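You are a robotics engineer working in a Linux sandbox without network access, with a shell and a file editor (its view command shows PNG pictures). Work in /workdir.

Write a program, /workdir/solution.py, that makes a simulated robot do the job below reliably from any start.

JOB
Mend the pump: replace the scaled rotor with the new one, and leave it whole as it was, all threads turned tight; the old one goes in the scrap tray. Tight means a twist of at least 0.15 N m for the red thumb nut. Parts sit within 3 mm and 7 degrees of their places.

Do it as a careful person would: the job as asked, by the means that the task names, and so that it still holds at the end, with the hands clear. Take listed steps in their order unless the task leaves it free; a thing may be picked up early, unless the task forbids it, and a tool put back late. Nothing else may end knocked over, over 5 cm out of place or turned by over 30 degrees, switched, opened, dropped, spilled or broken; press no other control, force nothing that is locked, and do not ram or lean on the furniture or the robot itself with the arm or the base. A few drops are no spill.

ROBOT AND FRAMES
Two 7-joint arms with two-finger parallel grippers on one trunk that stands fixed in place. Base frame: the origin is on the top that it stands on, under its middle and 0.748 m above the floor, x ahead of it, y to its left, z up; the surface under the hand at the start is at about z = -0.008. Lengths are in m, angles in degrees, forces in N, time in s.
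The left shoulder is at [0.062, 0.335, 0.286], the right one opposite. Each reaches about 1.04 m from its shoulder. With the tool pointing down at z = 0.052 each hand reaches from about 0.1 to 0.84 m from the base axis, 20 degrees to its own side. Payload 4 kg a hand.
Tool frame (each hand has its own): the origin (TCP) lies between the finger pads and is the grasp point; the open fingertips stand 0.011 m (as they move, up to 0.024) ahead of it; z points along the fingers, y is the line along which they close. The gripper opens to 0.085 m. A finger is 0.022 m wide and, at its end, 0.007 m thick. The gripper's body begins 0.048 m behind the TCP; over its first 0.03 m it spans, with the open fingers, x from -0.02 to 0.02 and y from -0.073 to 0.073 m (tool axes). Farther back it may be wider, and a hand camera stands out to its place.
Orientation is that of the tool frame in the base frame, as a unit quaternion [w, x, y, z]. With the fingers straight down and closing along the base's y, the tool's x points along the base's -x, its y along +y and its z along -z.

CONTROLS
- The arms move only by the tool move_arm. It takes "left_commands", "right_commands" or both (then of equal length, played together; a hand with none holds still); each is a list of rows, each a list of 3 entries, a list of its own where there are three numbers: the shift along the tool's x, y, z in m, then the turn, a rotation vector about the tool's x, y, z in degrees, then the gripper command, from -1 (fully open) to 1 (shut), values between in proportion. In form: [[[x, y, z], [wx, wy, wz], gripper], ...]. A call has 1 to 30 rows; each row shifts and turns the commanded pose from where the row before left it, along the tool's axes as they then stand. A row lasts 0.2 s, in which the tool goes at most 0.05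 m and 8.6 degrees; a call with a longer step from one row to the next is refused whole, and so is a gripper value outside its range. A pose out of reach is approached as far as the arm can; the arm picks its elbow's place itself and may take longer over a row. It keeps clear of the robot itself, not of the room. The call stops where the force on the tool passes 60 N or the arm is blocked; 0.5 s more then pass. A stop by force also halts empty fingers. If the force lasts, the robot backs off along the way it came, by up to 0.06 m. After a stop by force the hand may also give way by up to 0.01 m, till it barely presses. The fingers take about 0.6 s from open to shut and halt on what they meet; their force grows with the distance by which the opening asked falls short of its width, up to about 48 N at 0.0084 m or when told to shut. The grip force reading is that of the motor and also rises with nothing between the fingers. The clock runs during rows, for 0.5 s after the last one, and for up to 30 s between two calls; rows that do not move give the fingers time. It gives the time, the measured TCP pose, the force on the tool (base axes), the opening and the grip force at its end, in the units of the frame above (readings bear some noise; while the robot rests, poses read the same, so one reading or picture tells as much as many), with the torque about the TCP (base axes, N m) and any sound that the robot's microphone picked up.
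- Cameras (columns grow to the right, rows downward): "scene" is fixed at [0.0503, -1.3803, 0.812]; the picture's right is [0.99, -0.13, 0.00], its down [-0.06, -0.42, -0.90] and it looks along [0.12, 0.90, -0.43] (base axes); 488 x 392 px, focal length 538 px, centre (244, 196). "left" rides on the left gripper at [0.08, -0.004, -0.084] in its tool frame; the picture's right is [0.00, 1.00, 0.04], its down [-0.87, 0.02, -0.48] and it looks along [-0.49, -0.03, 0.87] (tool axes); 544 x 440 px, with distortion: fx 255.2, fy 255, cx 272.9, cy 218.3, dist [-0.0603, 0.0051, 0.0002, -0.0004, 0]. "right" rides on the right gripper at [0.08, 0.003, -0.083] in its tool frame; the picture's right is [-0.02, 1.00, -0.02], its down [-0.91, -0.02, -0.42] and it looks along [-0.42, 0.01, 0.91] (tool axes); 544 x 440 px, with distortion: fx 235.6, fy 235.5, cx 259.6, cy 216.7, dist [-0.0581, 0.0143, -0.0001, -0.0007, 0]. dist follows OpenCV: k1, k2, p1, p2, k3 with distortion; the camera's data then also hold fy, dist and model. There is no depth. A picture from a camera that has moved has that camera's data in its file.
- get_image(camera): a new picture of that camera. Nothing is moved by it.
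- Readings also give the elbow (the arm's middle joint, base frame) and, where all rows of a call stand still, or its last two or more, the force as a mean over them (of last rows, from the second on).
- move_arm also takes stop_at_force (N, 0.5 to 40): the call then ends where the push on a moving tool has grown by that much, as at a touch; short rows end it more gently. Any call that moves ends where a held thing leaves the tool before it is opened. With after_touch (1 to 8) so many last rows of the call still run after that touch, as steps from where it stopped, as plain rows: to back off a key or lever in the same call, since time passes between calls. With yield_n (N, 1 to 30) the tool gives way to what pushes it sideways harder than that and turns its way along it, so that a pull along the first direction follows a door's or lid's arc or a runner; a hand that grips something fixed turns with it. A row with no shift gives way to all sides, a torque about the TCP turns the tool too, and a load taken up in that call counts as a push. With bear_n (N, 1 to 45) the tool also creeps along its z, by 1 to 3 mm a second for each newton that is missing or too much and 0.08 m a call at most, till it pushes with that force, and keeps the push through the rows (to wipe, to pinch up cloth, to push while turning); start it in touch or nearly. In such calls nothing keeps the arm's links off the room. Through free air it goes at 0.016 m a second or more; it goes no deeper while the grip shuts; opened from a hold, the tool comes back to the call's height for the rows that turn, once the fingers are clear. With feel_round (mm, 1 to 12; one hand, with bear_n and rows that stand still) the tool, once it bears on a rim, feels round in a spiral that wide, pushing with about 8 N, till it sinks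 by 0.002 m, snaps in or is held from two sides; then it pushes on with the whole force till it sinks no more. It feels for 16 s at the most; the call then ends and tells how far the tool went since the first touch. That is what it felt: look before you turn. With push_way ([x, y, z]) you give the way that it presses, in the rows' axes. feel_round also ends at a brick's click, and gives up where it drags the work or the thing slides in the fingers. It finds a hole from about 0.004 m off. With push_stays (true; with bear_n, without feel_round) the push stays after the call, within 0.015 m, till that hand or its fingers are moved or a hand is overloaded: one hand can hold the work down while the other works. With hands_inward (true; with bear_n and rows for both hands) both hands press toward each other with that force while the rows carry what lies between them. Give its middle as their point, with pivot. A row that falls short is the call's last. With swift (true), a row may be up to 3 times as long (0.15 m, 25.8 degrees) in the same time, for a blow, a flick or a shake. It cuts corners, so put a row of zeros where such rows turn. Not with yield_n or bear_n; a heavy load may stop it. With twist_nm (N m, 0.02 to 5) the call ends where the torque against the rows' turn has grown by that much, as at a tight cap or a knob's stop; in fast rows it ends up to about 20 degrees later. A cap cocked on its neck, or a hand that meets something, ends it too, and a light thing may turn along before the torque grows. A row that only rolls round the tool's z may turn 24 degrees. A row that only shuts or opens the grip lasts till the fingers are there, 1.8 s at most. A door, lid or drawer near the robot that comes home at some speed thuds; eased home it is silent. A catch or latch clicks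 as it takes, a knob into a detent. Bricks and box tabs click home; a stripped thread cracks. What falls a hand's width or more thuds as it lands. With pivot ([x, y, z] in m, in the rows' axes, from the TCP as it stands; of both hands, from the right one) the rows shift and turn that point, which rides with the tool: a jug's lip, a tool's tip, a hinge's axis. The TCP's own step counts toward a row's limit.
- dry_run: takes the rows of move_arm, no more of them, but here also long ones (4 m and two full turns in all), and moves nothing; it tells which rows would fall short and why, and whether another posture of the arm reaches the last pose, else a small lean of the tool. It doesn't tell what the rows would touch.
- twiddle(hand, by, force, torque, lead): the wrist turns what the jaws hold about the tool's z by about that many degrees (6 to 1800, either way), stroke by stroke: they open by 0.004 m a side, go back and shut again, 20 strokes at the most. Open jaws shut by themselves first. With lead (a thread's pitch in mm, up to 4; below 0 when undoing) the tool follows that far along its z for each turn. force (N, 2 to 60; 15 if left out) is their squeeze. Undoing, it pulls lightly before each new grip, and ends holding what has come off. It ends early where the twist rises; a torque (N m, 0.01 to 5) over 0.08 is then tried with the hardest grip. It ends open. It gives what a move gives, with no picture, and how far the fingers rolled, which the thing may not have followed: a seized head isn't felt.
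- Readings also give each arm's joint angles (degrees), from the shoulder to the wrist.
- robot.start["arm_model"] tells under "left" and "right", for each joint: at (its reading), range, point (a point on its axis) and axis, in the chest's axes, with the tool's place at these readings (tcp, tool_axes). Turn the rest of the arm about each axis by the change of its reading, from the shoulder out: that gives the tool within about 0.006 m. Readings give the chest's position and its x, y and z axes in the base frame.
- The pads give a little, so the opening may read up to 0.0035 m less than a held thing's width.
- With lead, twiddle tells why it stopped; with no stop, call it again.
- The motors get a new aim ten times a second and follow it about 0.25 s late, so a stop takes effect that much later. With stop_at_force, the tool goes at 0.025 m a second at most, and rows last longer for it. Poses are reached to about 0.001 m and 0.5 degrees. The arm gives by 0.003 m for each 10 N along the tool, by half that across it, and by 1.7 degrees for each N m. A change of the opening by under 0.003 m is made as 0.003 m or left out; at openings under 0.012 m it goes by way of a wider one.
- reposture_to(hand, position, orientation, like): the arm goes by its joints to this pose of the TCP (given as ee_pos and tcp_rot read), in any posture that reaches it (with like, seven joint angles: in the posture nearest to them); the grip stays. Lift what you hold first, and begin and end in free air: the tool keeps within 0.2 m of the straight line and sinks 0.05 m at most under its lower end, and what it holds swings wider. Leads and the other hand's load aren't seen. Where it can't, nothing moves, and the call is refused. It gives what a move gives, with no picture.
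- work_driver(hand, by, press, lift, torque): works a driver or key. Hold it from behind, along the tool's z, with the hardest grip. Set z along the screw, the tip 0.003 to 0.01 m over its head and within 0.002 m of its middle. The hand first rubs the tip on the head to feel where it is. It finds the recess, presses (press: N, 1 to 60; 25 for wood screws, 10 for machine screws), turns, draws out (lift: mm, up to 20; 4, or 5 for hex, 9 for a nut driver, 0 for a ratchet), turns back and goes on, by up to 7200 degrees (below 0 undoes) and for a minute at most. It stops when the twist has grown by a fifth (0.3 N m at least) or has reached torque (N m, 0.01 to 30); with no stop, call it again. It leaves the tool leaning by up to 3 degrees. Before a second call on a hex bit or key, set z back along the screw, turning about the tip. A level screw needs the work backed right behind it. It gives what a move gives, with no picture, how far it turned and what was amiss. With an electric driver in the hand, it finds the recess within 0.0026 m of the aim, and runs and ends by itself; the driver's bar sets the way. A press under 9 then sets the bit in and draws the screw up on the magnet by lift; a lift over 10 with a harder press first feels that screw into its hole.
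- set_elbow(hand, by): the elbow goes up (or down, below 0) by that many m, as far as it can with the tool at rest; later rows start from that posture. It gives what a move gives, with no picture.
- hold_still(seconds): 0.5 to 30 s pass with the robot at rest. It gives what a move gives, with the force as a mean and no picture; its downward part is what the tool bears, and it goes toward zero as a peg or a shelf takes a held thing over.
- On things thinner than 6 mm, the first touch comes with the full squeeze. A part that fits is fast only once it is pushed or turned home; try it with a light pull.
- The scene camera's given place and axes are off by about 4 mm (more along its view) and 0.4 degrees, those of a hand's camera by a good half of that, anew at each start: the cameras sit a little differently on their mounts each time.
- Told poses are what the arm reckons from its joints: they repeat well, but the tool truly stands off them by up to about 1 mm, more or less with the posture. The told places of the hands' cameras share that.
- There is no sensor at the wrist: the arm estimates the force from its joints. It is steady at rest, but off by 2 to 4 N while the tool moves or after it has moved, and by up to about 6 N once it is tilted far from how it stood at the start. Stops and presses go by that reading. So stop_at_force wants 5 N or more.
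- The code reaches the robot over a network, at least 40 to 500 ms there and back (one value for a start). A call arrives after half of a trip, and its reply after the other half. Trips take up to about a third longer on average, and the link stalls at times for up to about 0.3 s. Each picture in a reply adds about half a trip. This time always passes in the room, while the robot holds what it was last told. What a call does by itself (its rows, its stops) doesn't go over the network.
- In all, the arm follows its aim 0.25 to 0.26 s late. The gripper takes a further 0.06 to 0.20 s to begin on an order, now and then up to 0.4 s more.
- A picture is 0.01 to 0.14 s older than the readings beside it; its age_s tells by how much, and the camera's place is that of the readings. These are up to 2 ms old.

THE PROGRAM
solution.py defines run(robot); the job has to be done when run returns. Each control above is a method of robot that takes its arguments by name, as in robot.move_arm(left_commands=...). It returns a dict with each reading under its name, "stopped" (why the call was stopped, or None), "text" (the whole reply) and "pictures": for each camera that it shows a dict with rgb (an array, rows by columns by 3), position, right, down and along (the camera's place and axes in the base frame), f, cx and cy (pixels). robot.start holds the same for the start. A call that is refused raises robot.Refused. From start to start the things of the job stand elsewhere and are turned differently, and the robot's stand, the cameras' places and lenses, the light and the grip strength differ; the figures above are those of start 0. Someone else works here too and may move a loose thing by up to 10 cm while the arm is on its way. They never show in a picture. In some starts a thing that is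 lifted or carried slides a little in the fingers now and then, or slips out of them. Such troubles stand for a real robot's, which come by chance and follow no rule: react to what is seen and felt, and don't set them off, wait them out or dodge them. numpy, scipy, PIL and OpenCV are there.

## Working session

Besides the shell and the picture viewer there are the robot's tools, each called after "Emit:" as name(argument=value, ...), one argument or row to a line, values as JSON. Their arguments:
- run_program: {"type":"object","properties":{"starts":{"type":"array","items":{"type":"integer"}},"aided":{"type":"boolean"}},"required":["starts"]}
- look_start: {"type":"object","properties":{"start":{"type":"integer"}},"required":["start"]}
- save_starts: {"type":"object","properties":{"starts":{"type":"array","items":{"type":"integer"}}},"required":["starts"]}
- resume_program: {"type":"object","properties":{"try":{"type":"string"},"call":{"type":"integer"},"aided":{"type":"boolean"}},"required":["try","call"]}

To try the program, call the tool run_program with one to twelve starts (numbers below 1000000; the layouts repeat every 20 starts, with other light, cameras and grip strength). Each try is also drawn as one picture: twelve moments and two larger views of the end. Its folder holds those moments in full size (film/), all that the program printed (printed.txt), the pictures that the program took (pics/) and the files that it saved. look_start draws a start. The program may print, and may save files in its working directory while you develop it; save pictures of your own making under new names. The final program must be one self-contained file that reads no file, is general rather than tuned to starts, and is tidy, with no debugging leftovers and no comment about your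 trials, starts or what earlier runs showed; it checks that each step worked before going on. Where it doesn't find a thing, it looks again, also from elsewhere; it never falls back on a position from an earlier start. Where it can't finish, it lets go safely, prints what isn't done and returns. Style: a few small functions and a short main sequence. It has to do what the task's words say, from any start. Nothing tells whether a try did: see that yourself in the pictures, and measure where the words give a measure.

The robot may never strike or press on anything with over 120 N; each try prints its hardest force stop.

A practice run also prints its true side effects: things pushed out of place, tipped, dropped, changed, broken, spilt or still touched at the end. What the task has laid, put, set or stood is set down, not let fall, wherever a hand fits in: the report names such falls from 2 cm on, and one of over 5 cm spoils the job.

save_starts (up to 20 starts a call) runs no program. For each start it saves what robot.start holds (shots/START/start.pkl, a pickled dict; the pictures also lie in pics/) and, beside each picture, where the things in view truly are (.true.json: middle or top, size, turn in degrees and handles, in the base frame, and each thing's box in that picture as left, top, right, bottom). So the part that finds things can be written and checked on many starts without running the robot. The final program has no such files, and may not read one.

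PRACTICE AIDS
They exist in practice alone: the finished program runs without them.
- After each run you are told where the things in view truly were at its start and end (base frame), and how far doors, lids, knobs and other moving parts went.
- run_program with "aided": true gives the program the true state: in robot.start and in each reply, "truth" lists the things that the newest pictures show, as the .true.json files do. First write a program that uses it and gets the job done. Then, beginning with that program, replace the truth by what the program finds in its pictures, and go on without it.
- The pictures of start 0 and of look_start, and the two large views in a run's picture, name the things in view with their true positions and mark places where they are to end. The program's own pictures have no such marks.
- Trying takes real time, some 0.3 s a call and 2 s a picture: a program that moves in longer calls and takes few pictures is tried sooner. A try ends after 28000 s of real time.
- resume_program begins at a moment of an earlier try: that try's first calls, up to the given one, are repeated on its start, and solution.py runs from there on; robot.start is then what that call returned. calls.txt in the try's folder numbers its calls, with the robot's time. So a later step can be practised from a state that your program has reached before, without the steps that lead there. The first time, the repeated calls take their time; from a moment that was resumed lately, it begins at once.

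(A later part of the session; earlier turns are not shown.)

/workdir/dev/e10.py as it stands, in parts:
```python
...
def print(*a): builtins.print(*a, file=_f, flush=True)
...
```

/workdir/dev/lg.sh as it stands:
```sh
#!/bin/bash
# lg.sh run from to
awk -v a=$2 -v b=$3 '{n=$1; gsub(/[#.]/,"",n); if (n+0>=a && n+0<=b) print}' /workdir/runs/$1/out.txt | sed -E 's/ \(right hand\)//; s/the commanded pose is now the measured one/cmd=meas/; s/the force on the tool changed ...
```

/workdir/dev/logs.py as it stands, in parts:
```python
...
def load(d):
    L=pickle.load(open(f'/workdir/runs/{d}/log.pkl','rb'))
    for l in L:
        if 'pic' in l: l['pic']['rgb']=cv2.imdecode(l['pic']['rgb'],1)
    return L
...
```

```bash
cd /workdir && dev/lg.sh 013_start17 430 514 200; cat runs/013_start17/printed.txt | tail -20; cat dev/logs.py dev/mont.py
```

```text
 .430 799.6 13 stop_at_force=6 [0.5341 0.0472 0.0938] f [ 0.4 -0.5 0.4] tz 0.1 gap 0.0213 q [ 37 51 -3 66 2 62 -33] !! stopped in row 11: FORCE; the commanded pose now lies on the row's line, as far a
#430 put thumb nut True [ 0.2 0.1 -0.7] 
 .431 801.0 1 [0.5341 0.0472 0.0937] f [ 0.1 -0.6 0. ] tz 0.11 gap 0.038 q [ 37 51 -3 66 2 62 -33]
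 .432 802.8 6 [0.5339 0.0474 0.1437] f [ 0.4 -0.3 -1.5] tz -0.24 gap 0.038 q [ 37 48 -3 63 2 69 -33]
#433 sees thumb nut 0.72 [-0.1 0.1 -0.1] ERR [0.3 0.3 0.5] yaw -2 tilt 0
 .434 804.5 4 [0.5337 0.0473 0.0937] f [ 0.3 -0.2 -1.1] tz 0.03 gap 0.038 q [ 37 51 -3 66 2 62 -33]
 .435 805.5 1 [0.5337 0.0474 0.0936] f [ 0.6 -0.6 -0.5] tz 0.01 gap 0.0281 q [ 37 51 -3 66 2 62 -33]
 .436 809.0 14 [0.534 0.0476 0.0936] f [-1.1 -0.5 -0.3] tz 0.01 gap 0.0281 q [ 22 57 -37 66 33 68 101]
 .437 810.2 1 [0.534 0.0473 0.0935] f [-1.6 -1.5 -0.3] tz -0.01 gap 0.0203 q [ 22 57 -37 66 34 68 101]
 .438 818.0 22 twist_nm=0.2 [0.534 0.0474 0.0928] f [ 2.7 0.2 -3.2] tz -0.01 gap 0.0195 q [ 47 52 18 67 -16 63 -108]
 .439 820.2 1 [0.5341 0.0472 0.0938] f [-0.3 -0.6 -1. ] tz 0.06 gap 0.0276 q [ 47 52 18 67 -16 63 -108]
 .440 825.0 21 [0.5347 0.0473 0.0934] f [ 0.1 -0.7 0.1] tz -0.04 gap 0.0276 q [ 23 56 -35 66 31 67 91]
 .441 826.2 1 [0.5344 0.047 0.0937] f [-0.7 -3. 0.7] tz -0.11 gap 0.0195 q [ 23 56 -35 66 31 67 91]
 .442 835.2 22 twist_nm=0.2 [0.5341 0.0471 0.0931] f [-0.2 -0.5 -4.2] tz 0.04 gap 0.0195 q [ 48 52 21 67 -18 64 -118]
 .443 837.2 1 [0.5344 0.0472 0.0935] f [-0.2 -0.5 -1. ] tz 0.02 gap 0.0276 q [ 48 52 21 67 -18 64 -118]
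 .444 842.2 22 [0.5337 0.0477 0.0939] f [-0.4 -0.1 -0.6] tz -0.11 gap 0.0276 q [ 23 56 -34 66 31 67 89]
 .445 843.4 1 [0.5344 0.047 0.094 ] f [ 0.4 -1. -0.3] tz -0.06 gap 0.0208 q [ 23 56 -34 66 31 67 90]
 .446 845.5 22 twist_nm=0.2 [0.5339 0.0467 0.0938] f [ 0.5 -0.2 -0.7] tz -0.11 gap 0.0208 q [ 28 53 -22 66 20 64 38] !! stopped in row 6: the torque grew by the amount asked; cmd=meas
 .447 846.5 1 [0.5339 0.0468 0.0938] f [ 0.5 0.5 -0.7] tz -0.09 gap 0.0276 q [ 28 53 -22 66 20 64 38]
 .448 847.7 1 [0.5339 0.0467 0.0938] f [ 0.6 0.4 -0.7] tz -0.09 gap 0.0208 q [ 28 53 -22 66 20 64 38]
 .449 851.7 15 twist_nm=0.3 [0.5338 0.0468 0.0936] f [-1.6 -1.5 -0.4] tz 0.0 gap 0.0208 q [ 31 52 -15 66 14 63 12]
 .450 852.8 1 [0.5338 0.0468 0.0935] f [-1.4 -1.4 -0.5] tz -0.01 gap 0.0276 q [ 31 52 -15 66 14 63 12]
 .451 855.4 10 [0.5341 0.0463 0.0931] f [-0.3 -1.4 -1.8] tz 0.03 gap 0.0276 q [ 21 57 -39 66 35 68 108]
 .452 856.4 1 [0.5337 0.0472 0.0937] f [ 0.4 0.9 -2.3] tz 0.14 gap 0.0208 q [ 21 57 -39 66 35 68 107]
 .453 862.2 22 twist_nm=0.2 [0.5342 0.0468 0.0931] f [ 1.9 -0.8 -3.3] tz -0.27 gap 0.0208 q [ 46 52 18 67 -16 64 -101]
 .454 864.0 1 [0.5343 0.0469 0.0938] f [-0.3 -1.9 -0.4] tz 0.17 gap 0.0276 q [ 47 52 18 67 -15 63 -102]
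 .455 868.8 21 [0.5343 0.0469 0.0938] f [ 1.2 -0.8 -0.7] tz -0.05 gap 0.0276 q [ 23 56 -34 66 31 67 92]
 .456 870.0 1 [0.5342 0.0471 0.0937] f [ 0.9 -0.1 -1.1] tz -0.02 gap 0.0208 q [ 23 56 -34 66 30 67 92]
 .457 875.8 22 twist_nm=0.2 [0.5342 0.0472 0.0931] f [ 2. 2.3 -1.4] tz -0.04 gap 0.0208 q [ 49 52 23 67 -20 64 -117]
 .458 876.8 1 [0.5343 0.0467 0.0933] f [-0.7 -0.1 -0.2] tz 0.05 gap 0.0276 q [ 49 52 23 67 -20 64 -117]
 .459 882.0 22 [0.5342 0.0466 0.0931] f [ 0. -0.3 -1.6] tz 0.2 gap 0.0276 q [ 24 56 -33 66 29 66 89]
 .460 883.0 1 [0.5346 0.0469 0.0932] f [ 0.9 0.8 -1.5] tz 0.14 gap 0.0195 q [ 24 56 -33 66 29 66 89]
 .461 888.0 22 twist_nm=0.2 [0.5343 0.0477 0.0927] f [-2.5 3.1 0.1] tz 0.06 gap 0.0195 q [ 49 52 23 67 -20 64 -120]
 .462 889.0 1 [0.5342 0.0467 0.094 ] f [-0.3 0.6 0.1] tz 0.08 gap 0.0276 q [ 49 52 23 67 -20 64 -120]
 .463 894.0 22 [0.5341 0.0468 0.0937] f [ 1. -1.9 -1. ] tz -0.17 gap 0.0276 q [ 24 56 -33 66 30 66 89]
 .464 895.1 1 [0.5346 0.0468 0.0936] f [ 1.4 -0.6 -0.7] tz -0.13 gap 0.0208 q [ 24 56 -33 66 30 66 89]
 .465 896.3 22 twist_nm=0.2 [0.5345 0.0466 0.0935] f [-1. -0.4 -2. ] tz -0.09 gap 0.0208 q [ 25 55 -29 66 26 66 74] !! stopped in row 3: the torque grew by the amount asked; cmd=meas
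 .466 897.3 1 [0.5345 0.0465 0.0936] f [-1. -0.9 -2.1] tz -0.1 gap 0.0276 q [ 25 55 -29 66 26 66 74]
 .467 898.5 1 [0.5346 0.0466 0.0935] f [-0.9 -0.8 -2. ] tz -0.1 gap 0.0208 q [ 25 55 -29 66 26 66 74]
 .468 901.4 15 twist_nm=0.3 [0.5345 0.0464 0.0935] f [-0.1 0.2 -1.9] tz 0.08 gap 0.0208 q [ 26 54 -26 66 23 65 60] !! stopped in row 9: the torque grew by the amount asked; cmd=meas
 .469 902.4 1 [0.5344 0.0464 0.0936] f [ 0.5 1. -0.5] tz 0.08 gap 0.0276 q [ 26 54 -26 66 23 65 60]
 .470 904.2 6 [0.5341 0.0464 0.143 ] f [-0.5 -1.5 -1.6] tz -0.12 gap 0.0276 q [ 26 51 -27 63 22 71 62]
#471 sees thumb nut 0.68 [-0.1 -0.3 0. ] ERR [-0. -0.2 -1.6] yaw 6 tilt 0
#471 plan filter ring [((2.32), 180)] 
#471 plan filter ring [((2.32), 180)] 
 .472 909.7 23 [ 0.5584 -0.0465 0.1288] f [ 0.1 -1.1 -0.2] tz 0.06 gap 0.0588 q [ 33 44 7 74 -6 62 -64]
 .473 911.2 4 [ 0.5577 -0.0465 0.098 ] f [-0.6 -0.8 -0.4] tz -0.02 gap 0.0588 q [ 33 47 7 75 -6 58 -64]
#474 sees filter ring 0.86 [-0.1 -0. 0.1] ERR [-0.9 0.3 -0.9] yaw -0 tilt 0
 .475 912.8 4 [ 0.5584 -0.047 0.0518] f [-0.7 -0.3 -0.5] tz -0.04 gap 0.0588 q [ 33 50 6 78 -7 52 -63]
#476 sees filter ring 0.86 [ 0.2 -0.2 0.3] ERR [-0.7 0.1 -0.7] yaw -0 tilt 0
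 .477 915.6 10 stop_at_force=8 [ 0.5579 -0.0466 0.024 ] f [-1.2 -0.2 -1.2] tz 0.26 gap 0.0588 q [ 33 53 7 78 -7 50 -63]
#478 sees filter ring 0.85 [-0.2 0.1 0.4] ERR [-0.9 0.3 -0.3] yaw -0 tilt 0
 .479 916.9 1 [ 0.5581 -0.0466 0.0243] f [-1.1 -0.1 -0.9] tz 0.26 gap 0.0393 q [ 33 53 7 78 -7 50 -63]
#480 hold filter ring 0.24 [ 0. -0.1 -0. ] 0.0 ERR [-0.9 0.3 -0.3] yaw -0 tilt 0
 .481 918.7 5 [ 0.558 -0.0467 0.0363] f [-1.2 0.3 -2. ] tz -0.17 gap 0.0387 q [ 33 52 7 78 -7 51 -63]
 .482 920.8 7 [ 0.5577 -0.0464 0.124 ] f [ 0.3 0.5 -0.7] tz -0.17 gap 0.0387 q [ 34 45 8 74 -6 62 -64]
 .483 923.0 8 [0.4987 0.0432 0.1237] f [-0.5 0.1 -0.5] tz -0.08 gap 0.0393 q [ 39 46 -3 73 3 62 -36]
 .484 924.2 3 [0.4991 0.0446 0.1199] f [-0.7 1.3 -0.2] tz -0.07 gap 0.0393 q [ 39 46 -3 73 3 62 -36]
#485 hold filter ring 0.63 [-0.4 0.1 1. ] 0.2 ERR [-1.2 -0.6 -0.7] yaw 0 tilt 0
 .486 927.4 13 stop_at_force=6 [0.4997 0.0449 0.0865] f [0.1 1. 0.2] tz 0.07 gap 0.0403 q [ 38 48 -4 74 3 58 -36] !! stopped in row 11: FORCE; the commanded pose now lies on the row's line, as far alo
#486 put filter ring True [ 0.4 0.6 -0.4] 
 .487 928.4 1 [0.4996 0.0448 0.0864] f [-0.2 0.8 -0.3] tz 0.08 gap 0.0559 q [ 38 48 -4 74 3 58 -36]
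 .488 930.2 6 [0.499 0.0442 0.1372] f [-0.1 0.1 -0.8] tz -0.21 gap 0.0559 q [ 38 45 -4 71 3 64 -36]
#489 sees filter ring 0.77 [-0.1 -0.2 0.1] ERR [ 0.1 -0.4 0. ] yaw -1 tilt 0
#489 plan strainer [((1.7), 180)] 
#489 plan strainer [((1.7), 180)] 
 .490 932.6 7 [ 0.409 -0.0756 0.1285] f [-1.3 -0.2 -0.6] tz -0.08 gap 0.0741 q [ 33 29 -4 105 3 46 -32]
 .491 933.8 3 [ 0.4094 -0.0769 0.11 ] f [-1.3 -0.7 -1.5] tz 0.16 gap 0.0741 q [ 33 31 -4 106 3 44 -32]
#492 sees strainer 0.79 [ 0.2 -0. -0. ] ERR [-0.6 -0.1 0. ] yaw -0 tilt 0
 .493 935.4 4 [ 0.4095 -0.0754 0.063 ] f [-0.5 -0.5 -0.8] tz 0.17 gap 0.0741 q [ 33 36 -4 108 3 36 -32]
#494 sees strainer 0.79 [-0.1 -0.1 0.2] ERR [-0.8 -0.3 0.2] yaw -0 tilt 0
 .495 938.4 10 stop_at_force=8 [ 0.4086 -0.077 0.0363] f [-0.1 -1.5 -0.9] tz 0.03 gap 0.0741 q [ 33 39 -3 109 4 32 -32]
#496 sees strainer 0.77 [ 0.1 -0.1 0. ] ERR [-0.7 -0.3 0.3] yaw -0 tilt 0
 .497 939.9 1 [ 0.4086 -0.0768 0.0367] f [-0.7 -1.5 -0.5] tz -0.05 gap 0.0559 q [ 34 39 -3 109 4 33 -32]
#498 hold strainer 0.68 [0.1 0.3 0. ] 0.0 ERR [-0.5 0.4 0.3] yaw -0 tilt 0
 .499 941.7 5 [ 0.4093 -0.0768 0.0477] f [-0.7 -1. -0.9] tz -0.22 gap 0.0559 q [ 34 38 -3 108 4 34 -32]
 .500 943.7 7 [ 0.4085 -0.0768 0.1375] f [ 0.6 -0.4 -1.8] tz -0.33 gap 0.0559 q [ 33 28 -4 104 3 48 -31]
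 .501 945.8 7 [0.4978 0.0429 0.1375] f [-0.8 -0.1 -1.8] tz -0.12 gap 0.0559 q [ 39 44 -3 72 3 64 -35]
#502 hold strainer 0.68 [-0.4 0.2 0.4] 0.4 ERR [ 0.2 -0.2 -0.3] yaw -0 tilt 0
 .503 949.7 18 stop_at_force=6 [0.4983 0.0431 0.0863] f [-1.2 -0.9 1.3] tz -0.1 gap 0.0559 q [ 39 48 -3 75 3 57 -36] !! stopped in row 15: FORCE; the commanded pose now lies on the row's line, as far 
#503 put strainer True [ 0.1 -0.1 1.2] 
 .504 951.0 3 [0.4985 0.0434 0.0862] f [-2.3 -2. 5.7] tz -0.06 gap 0.0559 q [ 39 48 -3 74 3 58 -36]
 .505 952.2 3 [0.4985 0.0434 0.0861] f [-2.8 -1.9 9.9] tz -0.06 gap 0.0559 q [ 39 48 -3 75 3 58 -35]
 .506 953.4 3 [0.4985 0.0435 0.086 ] f [-4.2 -3.1 14.8] tz -0.05 gap 0.0559 q [ 39 48 -3 74 3 58 -35]
 .507 954.6 3 [0.4985 0.0436 0.086 ] f [-5.7 -4.4 19.7] tz -0.02 gap 0.0559 q [ 39 48 -3 74 3 58 -35]
 .508 955.8 3 [0.4985 0.0436 0.0859] f [-7.1 -5.9 24.5] tz 0.01 gap 0.0559 q [ 39 48 -3 75 3 58 -35]
 .509 957.1 3 [0.4982 0.0431 0.085 ] f [-8.3 -6.6 26.5] tz 0.07 gap 0.0559 q [ 39 48 -3 75 3 57 -35] !! heard: snap
 .510 958.9 6 [0.4981 0.043 0.085 ] f [ 0. 0.3 -1.8] tz 0.09 gap 0.0559 q [ 39 48 -3 75 3 57 -35]
 .511 959.9 1 [0.4981 0.043 0.0859] f [-0.3 -0.1 -0.7] tz -0.22 gap 0.0728 q [ 39 48 -3 75 3 57 -35]
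 .512 961.7 6 [0.4976 0.0428 0.1357] f [ 0. -0.9 -0.9] tz -0.17 gap 0.0728 q [ 39 45 -3 72 2 64 -35]
#513 sees strainer 0.77 [-0.2 0.4 0.1] ERR [-0.7 0.3 -0.7] yaw -0 tilt 0
 .514 963.6 5 [0.4988 0.0431 0.2359] f [-0.3 0.4 -0.4] tz 0.06 gap 0.0728 q [ 39 40 -3 62 2 79 -35]
#514 END clock 963.6 cpu 26 pics 104 
import pickle,cv2,numpy as np,json
def load(d):
    L=pickle.load(open(f'/workdir/runs/{d}/log.pkl','rb'))
    for l in L:
        if 'pic' in l: l['pic']['rgb']=cv2.imdecode(l['pic']['rgb'],1)
    return L
def picfile(f):
    d=json.load(open(f.replace('.png','.json'))); d['rgb']=cv2.imread(f)[...,::-1].copy(); return d
def mont(ims,cols,out='/workdir/pics/a.png'):
    h=max(i.shape[0] for i in ims); w=max(i.shape[1] for i in ims)
    M=np.zeros((h*((len(ims)+cols-1)//cols),w*min(cols,len(ims)),3),np.uint8)
    for k,i in enumerate(ims): M[k//cols*h:k//cols*h+i.shape[0],k%cols*w:k%cols*w+i.shape[1]]=i
    cv2.imwrite(out,M[...,::-1])
import sys,glob,argparse
from PIL import Image,ImageDraw
ap=argparse.ArgumentParser(); ap.add_argument('files',nargs='+'); ap.add_argument('-o',default='pics/m.png'); ap.add_argument('-c',type=int,default=2); ap.add_argument('-s',type=float,default=1); ap.add_argument('-r',type=int,default=0); ap.add_argument('--crop',type=int,nargs=4)
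a=ap.parse_args()
ims=[]
for f in a.files:
    im=Image.open(f).convert('RGB')
    if a.crop: im=im.crop(a.crop)
    im=im.rotate(a.r,expand=True); im=im.resize((int(im.width*a.s),int(im.height*a.s)),Image.LANCZOS)
    ImageDraw.Draw(im).text((3,3),'/'.join(f.split('/')[-3:]),fill=(255,255,0)); ims.append(im)
w=max(i.width for i in ims); h=max(i.height for i in ims)
M=Image.new('RGB',(w*min(a.c,len(ims)),h*((len(ims)+a.c-1)//a.c)))
for i,im in enumerate(ims): M.paste(im,(i%a.c*w,i//a.c*h))
M.save(a.o)
```

```bash
cd /workdir/dev && python - <<'E'
from logs import *
import pickle
L=pickle.load(open('/workdir/runs/013_start17/log.pkl','rb'))
for l in L:
    if l['tag'] in (62,133,330,396,433,471,489):
        print(l['tag'],[{k:v for k,v in t.items() if k not in('box','size')} for t in l['truth'] if 'nut' in t['name']])
E
cd ..; dev/lg.sh 013_start17 330 396 150 | grep twist
```

```text
62 [{'name': 'red thumb nut', 'centre': [0.463, 0.039, 0.067], 'yaw': 7.0, 'tilt': 0, 'foot_top_z': [0.061, 0.074]}, {'name': 'red thumb nut', 'centre': [0.534, 0.047, 0.067], 'yaw': 7.0, 'tilt': 0, 'foot_top_z': [0.061, 0.074]}]
133 [{'name': 'red thumb nut', 'centre': [0.463, 0.039, 0.067], 'yaw': 8.0, 'tilt': 0, 'foot_top_z': [0.061, 0.074]}, {'name': 'red thumb nut', 'centre': [0.515, -0.106, 0.006], 'yaw': 180.0, 'tilt': 0, 'foot_top_z': [-0.001, 0.013]}]
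330 [{'name': 'red thumb nut', 'centre': [0.463, 0.039, 0.073], 'yaw': 178.0, 'tilt': 0, 'foot_top_z': [0.066, 0.08]}, {'name': 'red thumb nut', 'centre': [0.515, -0.106, 0.006], 'yaw': 180.0, 'tilt': 0, 'foot_top_z': [-0.001, 0.013]}]
396 [{'name': 'red thumb nut', 'centre': [0.463, 0.039, 0.067], 'yaw': -107.0, 'tilt': 0, 'foot_top_z': [0.061, 0.074]}, {'name': 'red thumb nut', 'centre': [0.515, -0.106, 0.006], 'yaw': 180.0, 'tilt': 0, 'foot_top_z': [-0.001, 0.013]}]
433 [{'name': 'red thumb nut', 'centre': [0.463, 0.039, 0.067], 'yaw': -107.0, 'tilt': 0, 'foot_top_z': [0.061, 0.074]}, {'name': 'red thumb nut', 'centre': [0.534, 0.047, 0.073], 'yaw': 99.0, 'tilt': 0, 'foot_top_z': [0.066, 0.08]}]
471 [{'name': 'red thumb nut', 'centre': [0.463, 0.039, 0.067], 'yaw': -107.0, 'tilt': 0, 'foot_top_z': [0.061, 0.074]}, {'name': 'red thumb nut', 'centre': [0.534, 0.047, 0.069], 'yaw': -149.0, 'tilt': 0, 'foot_top_z': [0.063, 0.076]}]
489 [{'name': 'red thumb nut', 'centre': [0.463, 0.039, 0.067], 'yaw': -107.0, 'tilt': 0, 'foot_top_z': [0.061, 0.074]}, {'name': 'red thumb nut', 'centre': [0.534, 0.047, 0.069], 'yaw': -149.0, 'tilt': 0, 'foot_top_z': [0.063, 0.076]}]
 .335 590.4 22 twist_nm=0.2 [0.4629 0.0389 0.0934] f [-1.1 0.2 -0.4] tz -0.14 gap 0.0195 q [ 40 44 -4 82 4 54 -25] !! stopped in row 15: the torque gr
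 .338 598.8 15 twist_nm=0.3 [0.4629 0.039 0.0933] f [ 0.2 0.2 -0.6] tz 0.04 gap 0.0195 q [ 44 44 4 82 -3 54 -50]
 .342 610.3 22 twist_nm=0.2 [0.4633 0.0391 0.093 ] f [ 1.8 -1.2 -0.1] tz -0.02 gap 0.0203 q [ 55 45 22 83 -19 56 -108]
 .346 621.6 22 twist_nm=0.2 [0.4631 0.0391 0.0935] f [-0.5 0. -0.4] tz -0.11 gap 0.0195 q [ 39 44 -6 82 6 54 -15] !! stopped in row 12: the torque gre
 .349 628.1 15 twist_nm=0.3 [0.4632 0.0391 0.0934] f [ 0.5 -0.4 -1.8] tz 0.1 gap 0.0195 q [ 43 44 1 82 -1 54 -40]
 .353 639.6 22 twist_nm=0.2 [0.4636 0.0385 0.093 ] f [ 1.3 -0.5 0.4] tz -0.25 gap 0.0213 q [ 55 45 22 83 -19 56 -106]
 .357 653.1 22 twist_nm=0.2 [0.4636 0.0393 0.0929] f [ 0.7 0.6 -3.3] tz -0.09 gap 0.0213 q [ 57 46 26 82 -22 57 -118]
 .361 665.6 22 twist_nm=0.2 [0.4626 0.0388 0.0927] f [-0.3 -0.7 -1.1] tz 0.14 gap 0.02 q [ 42 44 -2 82 2 54 -28] !! stopped in row 13: the torque grew
 .364 671.5 15 twist_nm=0.3 [0.4626 0.039 0.0927] f [ 0. -1.3 -1.2] tz -0.09 gap 0.0195 q [ 46 44 6 82 -5 54 -53]
 .368 680.9 22 twist_nm=0.2 [0.4631 0.0391 0.0925] f [ 1. -0.9 0.2] tz 0.02 gap 0.0203 q [ 34 45 -16 82 14 54 17] !! stopped in row 10: the torque gre
 .371 687.3 15 twist_nm=0.3 [0.4633 0.0393 0.0925] f [ 0.3 -1.3 -1.7] tz 0.0 gap 0.0203 q [38 44 -8 82 7 54 -8]
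 .375 699.6 22 twist_nm=0.2 [0.463 0.0393 0.0912] f [-0.3 -0.5 -2.5] tz -0.01 gap 0.0208 q [ 55 45 22 83 -18 55 -101]
 .379 712.8 22 twist_nm=0.2 [0.4633 0.0387 0.092 ] f [ 2. -1.8 0.6] tz -0.01 gap 0.0208 q [ 57 46 26 83 -22 56 -116]
 .383 728.0 22 twist_nm=0.2 [0.4632 0.0389 0.0918] f [-0.8 -0.5 -1. ] tz 0.05 gap 0.0195 q [ 58 46 27 84 -23 56 -119] !! stopped in row 22: the torque
 .386 734.7 15 twist_nm=0.3 [0.4631 0.0389 0.0919] f [-0.7 -2.5 -2. ] tz 0.2 gap 0.0195 q [ 62 47 34 84 -29 58 -144]
 .390 743.6 22 twist_nm=0.2 [0.4634 0.039 0.0919] f [-0.3 -0.4 1.8] tz 0.07 gap 0.02 q [ 24 49 -33 82 30 58 75] !! stopped in row 2: the torque grew b
 .393 746.8 15 twist_nm=0.3 [0.4635 0.039 0.0918] f [-0.1 -0.8 0.2] tz 0.0 gap 0.0195 q [ 24 49 -33 82 30 58 74] !! stopped in row 2: the torque grew 
```

```bash
cd /workdir; grep -il crack runs/*/printed.txt runs/*/out.txt; sed -n '438,439p' runs/013_start17/calls.txt | cut -c1-400
cat > solution.py <<'E'
import numpy as np
from scipy.spatial.transform import Rotation
def run(robot):
    f=open('out.txt','w')
    def mv(tag,rows,**k):
        r=robot.move_arm(right_commands=rows,**k)
        R=Rotation.from_quat(np.roll(r['right_tcp_rot'],-1)).as_matrix()
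        ex=[l[:60] for l in r['text'].split('\n') if l.startswith(('stopped','heard'))]
        print(tag,r['clock'],r['right_ee_pos'],'yaw %.1f'%np.degrees(np.arctan2(R[1,0],R[0,0])),'fz',r['right_force'][2],'tz',r['right_torque'][2],'gap',r['right_finger_gap'],'gf',r['right_gripper_force'],ex,file=f,flush=True)
        return r
    O,S=1-2*.0275/.085,1-2*.011/.085
    still=lambda g,n=1:[[[0,0,0],[0,0,0],g]]*n
    def roll(a,g,pace=11,lead=0):
        n=int(np.ceil(abs(a)/pace)); z=np.diff(np.round(np.linspace(0,lead*a/360,n+1),4))
        return [[[0,0,float(d)],[0,0,a/n],g] for d in z]
    def truth():
        t=[t for t in robot.get_image(camera='right')['truth'] if 'nut' in t['name']]
        print('   truth',[(a['centre'],a['yaw']) for a in t if a['centre'][0]>.5],file=f)
    r=mv('o',still(O)); k=0
    for i in range(9):
        r=mv('back',roll(r['right_joint angles'][6]-100,O)); mv('shut',still(S))
        r=mv('stroke',roll(200,S,lead=.00125),twist_nm=.25)
        truth()
        for j in range(2 if r['stopped'] else 1):
            a=mv(' test',roll(8,S,2)+still(S,3)); b=mv(' wait',still(S,5)); c=mv(' open',still(O,3)); truth(); mv(' shut',still(S))
        if abs(a['right_torque'][2]-c['right_torque'][2])>.15: k+=1
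        r=mv('o',still(O))
        if k>1: break
E
```

```text
438 818.0 s move_arm
439 820.2 s move_arm
```

Emit:
resume_program(
  try="013_start17",
  call=469,
  aided=true,
)

```text
start 17: the program ran to its end; ended at 1020 s after 76 calls; force stops 0; side effects: the hand isn't clear of pump nut1; picture: runs/014_start17/film.png
truly, at the start (base frame, m): new rotor middle [0.672, 0.064, 0.024], turned -120.0 degrees; pump cover middle [0.499, 0.043, 0.066], turned 7.0 degrees; filter ring middle [0.499, 0.043, 0.069], turned 7.0 degrees; pump strainer middle [0.499, 0.043, 0.067], turned 7.0 degrees; scrap tray top [0.8, -0.057, 0.003], turned 6.0 degrees; pump leaflet middle [0.545, 0.289, 0.127], turned 24.0 degrees; rotor stand middle [0.339, 0.026, 0.009], turned -128.0 degrees
truly, at the end (base frame, m): new rotor middle [0.499, 0.044, 0.04], turned -114.0 degrees; pump cover middle [0.5, 0.044, 0.065], turned 7.0 degrees; filter ring middle [0.559, -0.047, 0.008], turned -38.0 degrees; red thumb nut middle [0.463, 0.039, 0.067], turned -107.0 degrees; red thumb nut middle [0.534, 0.047, 0.067], turned 158.0 degrees; pump strainer middle [0.41, -0.076, 0.018], turned 7.0 degrees; scaled rotor middle [0.802, -0.055, 0.027], turned 6.0 degrees; scrap tray top [0.8, -0.057, 0.003], turned 6.0 degrees; rotor stand middle [0.339, 0.026, 0.009], turned -128.0 degrees; pump leaflet middle [0.545, 0.289, 0.127], turned 24.0 degrees; scrap tray middle [0.8, -0.057, 0.011], turned 6.0 degrees; black stand middle [0.833, 0.313, 0.009], turned -71.0 degrees
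```

```bash
cd /workdir && cat runs/014_start17/out.txt | cut -c1-170
```

```text
o 903.2 [0.5345, 0.0463, 0.0935] yaw 113.2 fz -0.4 tz 0.09 gap 0.0276 gf 0.1 []
back 904.6 [0.535, 0.0458, 0.0939] yaw 152.6 fz -1.1 tz -0.12 gap 0.0276 gf 0.0 []
shut 905.6 [0.5346, 0.047, 0.0938] yaw 152.8 fz -1.4 tz -0.07 gap 0.0203 gf 43.9 []
stroke 912.0 [0.5337, 0.0473, 0.0932] yaw -47.3 fz -2.7 tz 0.09 gap 0.0195 gf 40.8 []
   truth [([0.534, 0.047, 0.069], 18.0)]
 test 914.3 [0.5338, 0.0473, 0.0932] yaw -55.5 fz -1.8 tz 0.12 gap 0.0195 gf 40.5 []
 wait 915.9 [0.5338, 0.0472, 0.0931] yaw -55.5 fz -1.8 tz 0.11 gap 0.0195 gf 40.3 []
 open 917.3 [0.5346, 0.0463, 0.0932] yaw -55.5 fz -2.1 tz 0.15 gap 0.0276 gf 0.0 []
   truth [([0.534, 0.047, 0.069], 11.0)]
 shut 918.5 [0.5346, 0.0463, 0.0932] yaw -55.5 fz -2.1 tz 0.16 gap 0.0195 gf 40.2 []
o 919.6 [0.5344, 0.0466, 0.093] yaw -55.5 fz -1.6 tz 0.04 gap 0.0276 gf 0.0 []
back 923.7 [0.5343, 0.0459, 0.0922] yaw 130.5 fz -1.5 tz -0.13 gap 0.0276 gf 0.0 []
shut 925.0 [0.5346, 0.0467, 0.0924] yaw 130.3 fz -1.3 tz -0.11 gap 0.0203 gf 42.3 []
stroke 931.4 [0.5337, 0.0477, 0.0919] yaw -69.7 fz -0.9 tz 0.06 gap 0.0195 gf 40.6 []
   truth [([0.534, 0.047, 0.068], 177.0)]
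 test 933.6 [0.5339, 0.0476, 0.0919] yaw -77.7 fz -1.1 tz 0.02 gap 0.0195 gf 40.4 []
 wait 935.2 [0.5339, 0.0476, 0.0919] yaw -77.8 fz -1.3 tz 0.03 gap 0.0195 gf 40.6 []
 open 936.8 [0.5357, 0.0457, 0.0922] yaw -77.8 fz -0.8 tz -0.02 gap 0.0276 gf 0.1 []
   truth [([0.534, 0.047, 0.068], 169.0)]
 shut 938.5 [0.534, 0.047, 0.0923] yaw -77.7 fz 0.0 tz 0.03 gap 0.0195 gf 41.9 []
o 940.0 [0.5345, 0.0467, 0.0925] yaw -77.7 fz -1.6 tz 0.12 gap 0.0276 gf 0.1 []
back 944.4 [0.534, 0.0465, 0.0915] yaw 127.0 fz 0.1 tz -0.07 gap 0.0276 gf 0.1 []
shut 945.6 [0.5346, 0.0465, 0.0923] yaw 126.9 fz -0.1 tz 0.04 gap 0.0213 gf 47.0 []
stroke 950.0 [0.5336, 0.0476, 0.0919] yaw -73.5 fz 1.3 tz -0.13 gap 0.0213 gf 47.3 []
   truth [([0.534, 0.047, 0.068], -31.0)]
 test 952.3 [0.5337, 0.0477, 0.0919] yaw -81.4 fz 0.0 tz 0.0 gap 0.0213 gf 46.2 []
 wait 953.9 [0.5337, 0.0477, 0.0919] yaw -81.4 fz -0.1 tz 0.0 gap 0.0213 gf 47.0 []
 open 955.3 [0.5351, 0.0453, 0.0916] yaw -81.2 fz -0.6 tz 0.07 gap 0.0276 gf 0.1 []
   truth [([0.534, 0.047, 0.068], -39.0)]
 shut 956.7 [0.534, 0.0471, 0.0921] yaw -81.2 fz 0.9 tz 0.07 gap 0.0213 gf 46.4 []
o 957.7 [0.5356, 0.0465, 0.0916] yaw -81.2 fz -0.6 tz 0.01 gap 0.0276 gf 0.1 []
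back 962.2 [0.5343, 0.0464, 0.0912] yaw 126.7 fz -1.0 tz -0.04 gap 0.0281 gf 0.0 []
shut 963.2 [0.5344, 0.0466, 0.0912] yaw 126.6 fz -1.0 tz -0.01 gap 0.0203 gf 42.5 []
stroke 967.8 [0.5345, 0.0468, 0.0907] yaw -28.0 fz -1.0 tz -0.18 gap 0.0195 gf 40.1 ['stopped in row 16 (right hand): the torque grew by the amoun']
   truth [([0.534, 0.047, 0.067], 174.0)]
 test 970.0 [0.5344, 0.0466, 0.0907] yaw -34.9 fz -0.9 tz 0.09 gap 0.0195 gf 40.4 []
 wait 971.7 [0.5344, 0.0466, 0.0907] yaw -35.1 fz -0.9 tz 0.05 gap 0.0195 gf 39.7 []
 open 973.1 [0.5344, 0.0466, 0.0907] yaw -35.6 fz -0.9 tz -0.13 gap 0.0276 gf 0.2 []
   truth [([0.534, 0.047, 0.067], 169.0)]
 shut 974.5 [0.5344, 0.0466, 0.0907] yaw -35.5 fz -0.8 tz -0.13 gap 0.0195 gf 40.1 []
 test 976.5 [0.5345, 0.0466, 0.0905] yaw -42.8 fz 0.8 tz 0.27 gap 0.02 gf 41.2 []
 wait 978.1 [0.5345, 0.0466, 0.0905] yaw -43.0 fz 0.3 tz 0.19 gap 0.02 gf 41.2 []
 open 979.6 [0.5345, 0.0466, 0.0906] yaw -43.5 fz 0.2 tz -0.03 gap 0.0281 gf 0.0 []
   truth [([0.534, 0.047, 0.067], 163.0)]
 shut 980.8 [0.5345, 0.0466, 0.0906] yaw -43.4 fz 0.6 tz 0.02 gap 0.02 gf 40.6 []
o 981.8 [0.5345, 0.0466, 0.0905] yaw -43.4 fz 0.2 tz -0.04 gap 0.0281 gf 0.1 []
back 985.6 [0.5337, 0.0469, 0.0908] yaw 131.5 fz -0.8 tz -0.05 gap 0.0281 gf 0.0 []
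shut 986.8 [0.5343, 0.0466, 0.0908] yaw 131.8 fz -0.2 tz -0.05 gap 0.0203 gf 43.1 []
stroke 987.7 [0.534, 0.0469, 0.0907] yaw 131.0 fz -1.7 tz 0.1 gap 0.0203 gf 42.8 ['stopped in row 2 (right hand): the torque grew by the amount']
   truth [([0.534, 0.047, 0.067], 162.0)]
 test 990.0 [0.534, 0.047, 0.0906] yaw 123.5 fz -0.8 tz 0.3 gap 0.0208 gf 46.1 []
 wait 991.6 [0.534, 0.047, 0.0906] yaw 123.5 fz -0.8 tz 0.15 gap 0.0208 gf 44.9 []
 open 993.0 [0.534, 0.047, 0.0905] yaw 123.5 fz -0.8 tz 0.07 gap 0.0276 gf 0.0 []
   truth [([0.534, 0.047, 0.067], 162.0)]
 shut 994.4 [0.534, 0.047, 0.0906] yaw 123.5 fz -0.8 tz 0.07 gap 0.0208 gf 45.8 []
 test 996.4 [0.534, 0.047, 0.0906] yaw 115.6 fz -0.2 tz 0.04 gap 0.0213 gf 46.3 []
 wait 998.0 [0.534, 0.047, 0.0905] yaw 115.4 fz 0.2 tz -0.05 gap 0.0213 gf 46.9 []
 open 999.5 [0.5357, 0.0463, 0.0911] yaw 115.4 fz 0.2 tz -0.1 gap 0.0276 gf 0.0 []
   truth [([0.534, 0.047, 0.067], 162.0)]
 shut 1000.7 [0.5346, 0.0463, 0.0907] yaw 115.4 fz -0.6 tz -0.1 gap 0.0213 gf 47.1 []
o 1002.2 [0.5354, 0.0465, 0.0913] yaw 115.3 fz -0.3 tz 0.02 gap 0.0276 gf 0.0 []
back 1003.6 [0.534, 0.0466, 0.09] yaw 152.8 fz -0.5 tz 0.05 gap 0.0281 gf 0.0 []
shut 1004.9 [0.5342, 0.0469, 0.0913] yaw 152.7 fz -0.3 tz 0.01 gap 0.0208 gf 44.5 []
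stroke 1006.0 [0.5347, 0.0465, 0.0911] yaw 137.8 fz -1.5 tz -0.49 gap 0.0195 gf 40.3 ['stopped in row 3 (right hand): the torque grew by the amount']
   truth [([0.534, 0.047, 0.067], 158.0)]
 test 1008.2 [0.5341, 0.0471, 0.091] yaw 131.4 fz -1.9 tz 0.28 gap 0.02 gf 40.7 []
 wait 1009.9 [0.5341, 0.0471, 0.091] yaw 131.2 fz -1.4 tz 0.28 gap 0.02 gf 41.2 []
 open 1011.3 [0.5342, 0.0471, 0.091] yaw 130.7 fz -1.6 tz 0.03 gap 0.0281 gf 0.1 []
   truth [([0.534, 0.047, 0.067], 158.0)]
 shut 1012.7 [0.5342, 0.0471, 0.091] yaw 130.9 fz -1.3 tz 0.17 gap 0.02 gf 40.2 []
 test 1014.7 [0.5339, 0.0477, 0.0909] yaw 123.2 fz 0.3 tz 0.19 gap 0.0208 gf 43.5 []
 wait 1016.4 [0.5339, 0.0477, 0.0909] yaw 123.0 fz -0.9 tz -0.09 gap 0.0208 gf 43.7 []
 open 1017.8 [0.5343, 0.0467, 0.0913] yaw 122.5 fz -0.9 tz -0.11 gap 0.0276 gf 0.1 []
   truth [([0.534, 0.047, 0.067], 158.0)]
 shut 1019.0 [0.5343, 0.0467, 0.0913] yaw 122.5 fz -0.8 tz -0.09 gap 0.0208 gf 45.4 []
o 1020.0 [0.5343, 0.0467, 0.0912] yaw 122.6 fz -0.9 tz -0.11 gap 0.0276 gf 0.0 []
```

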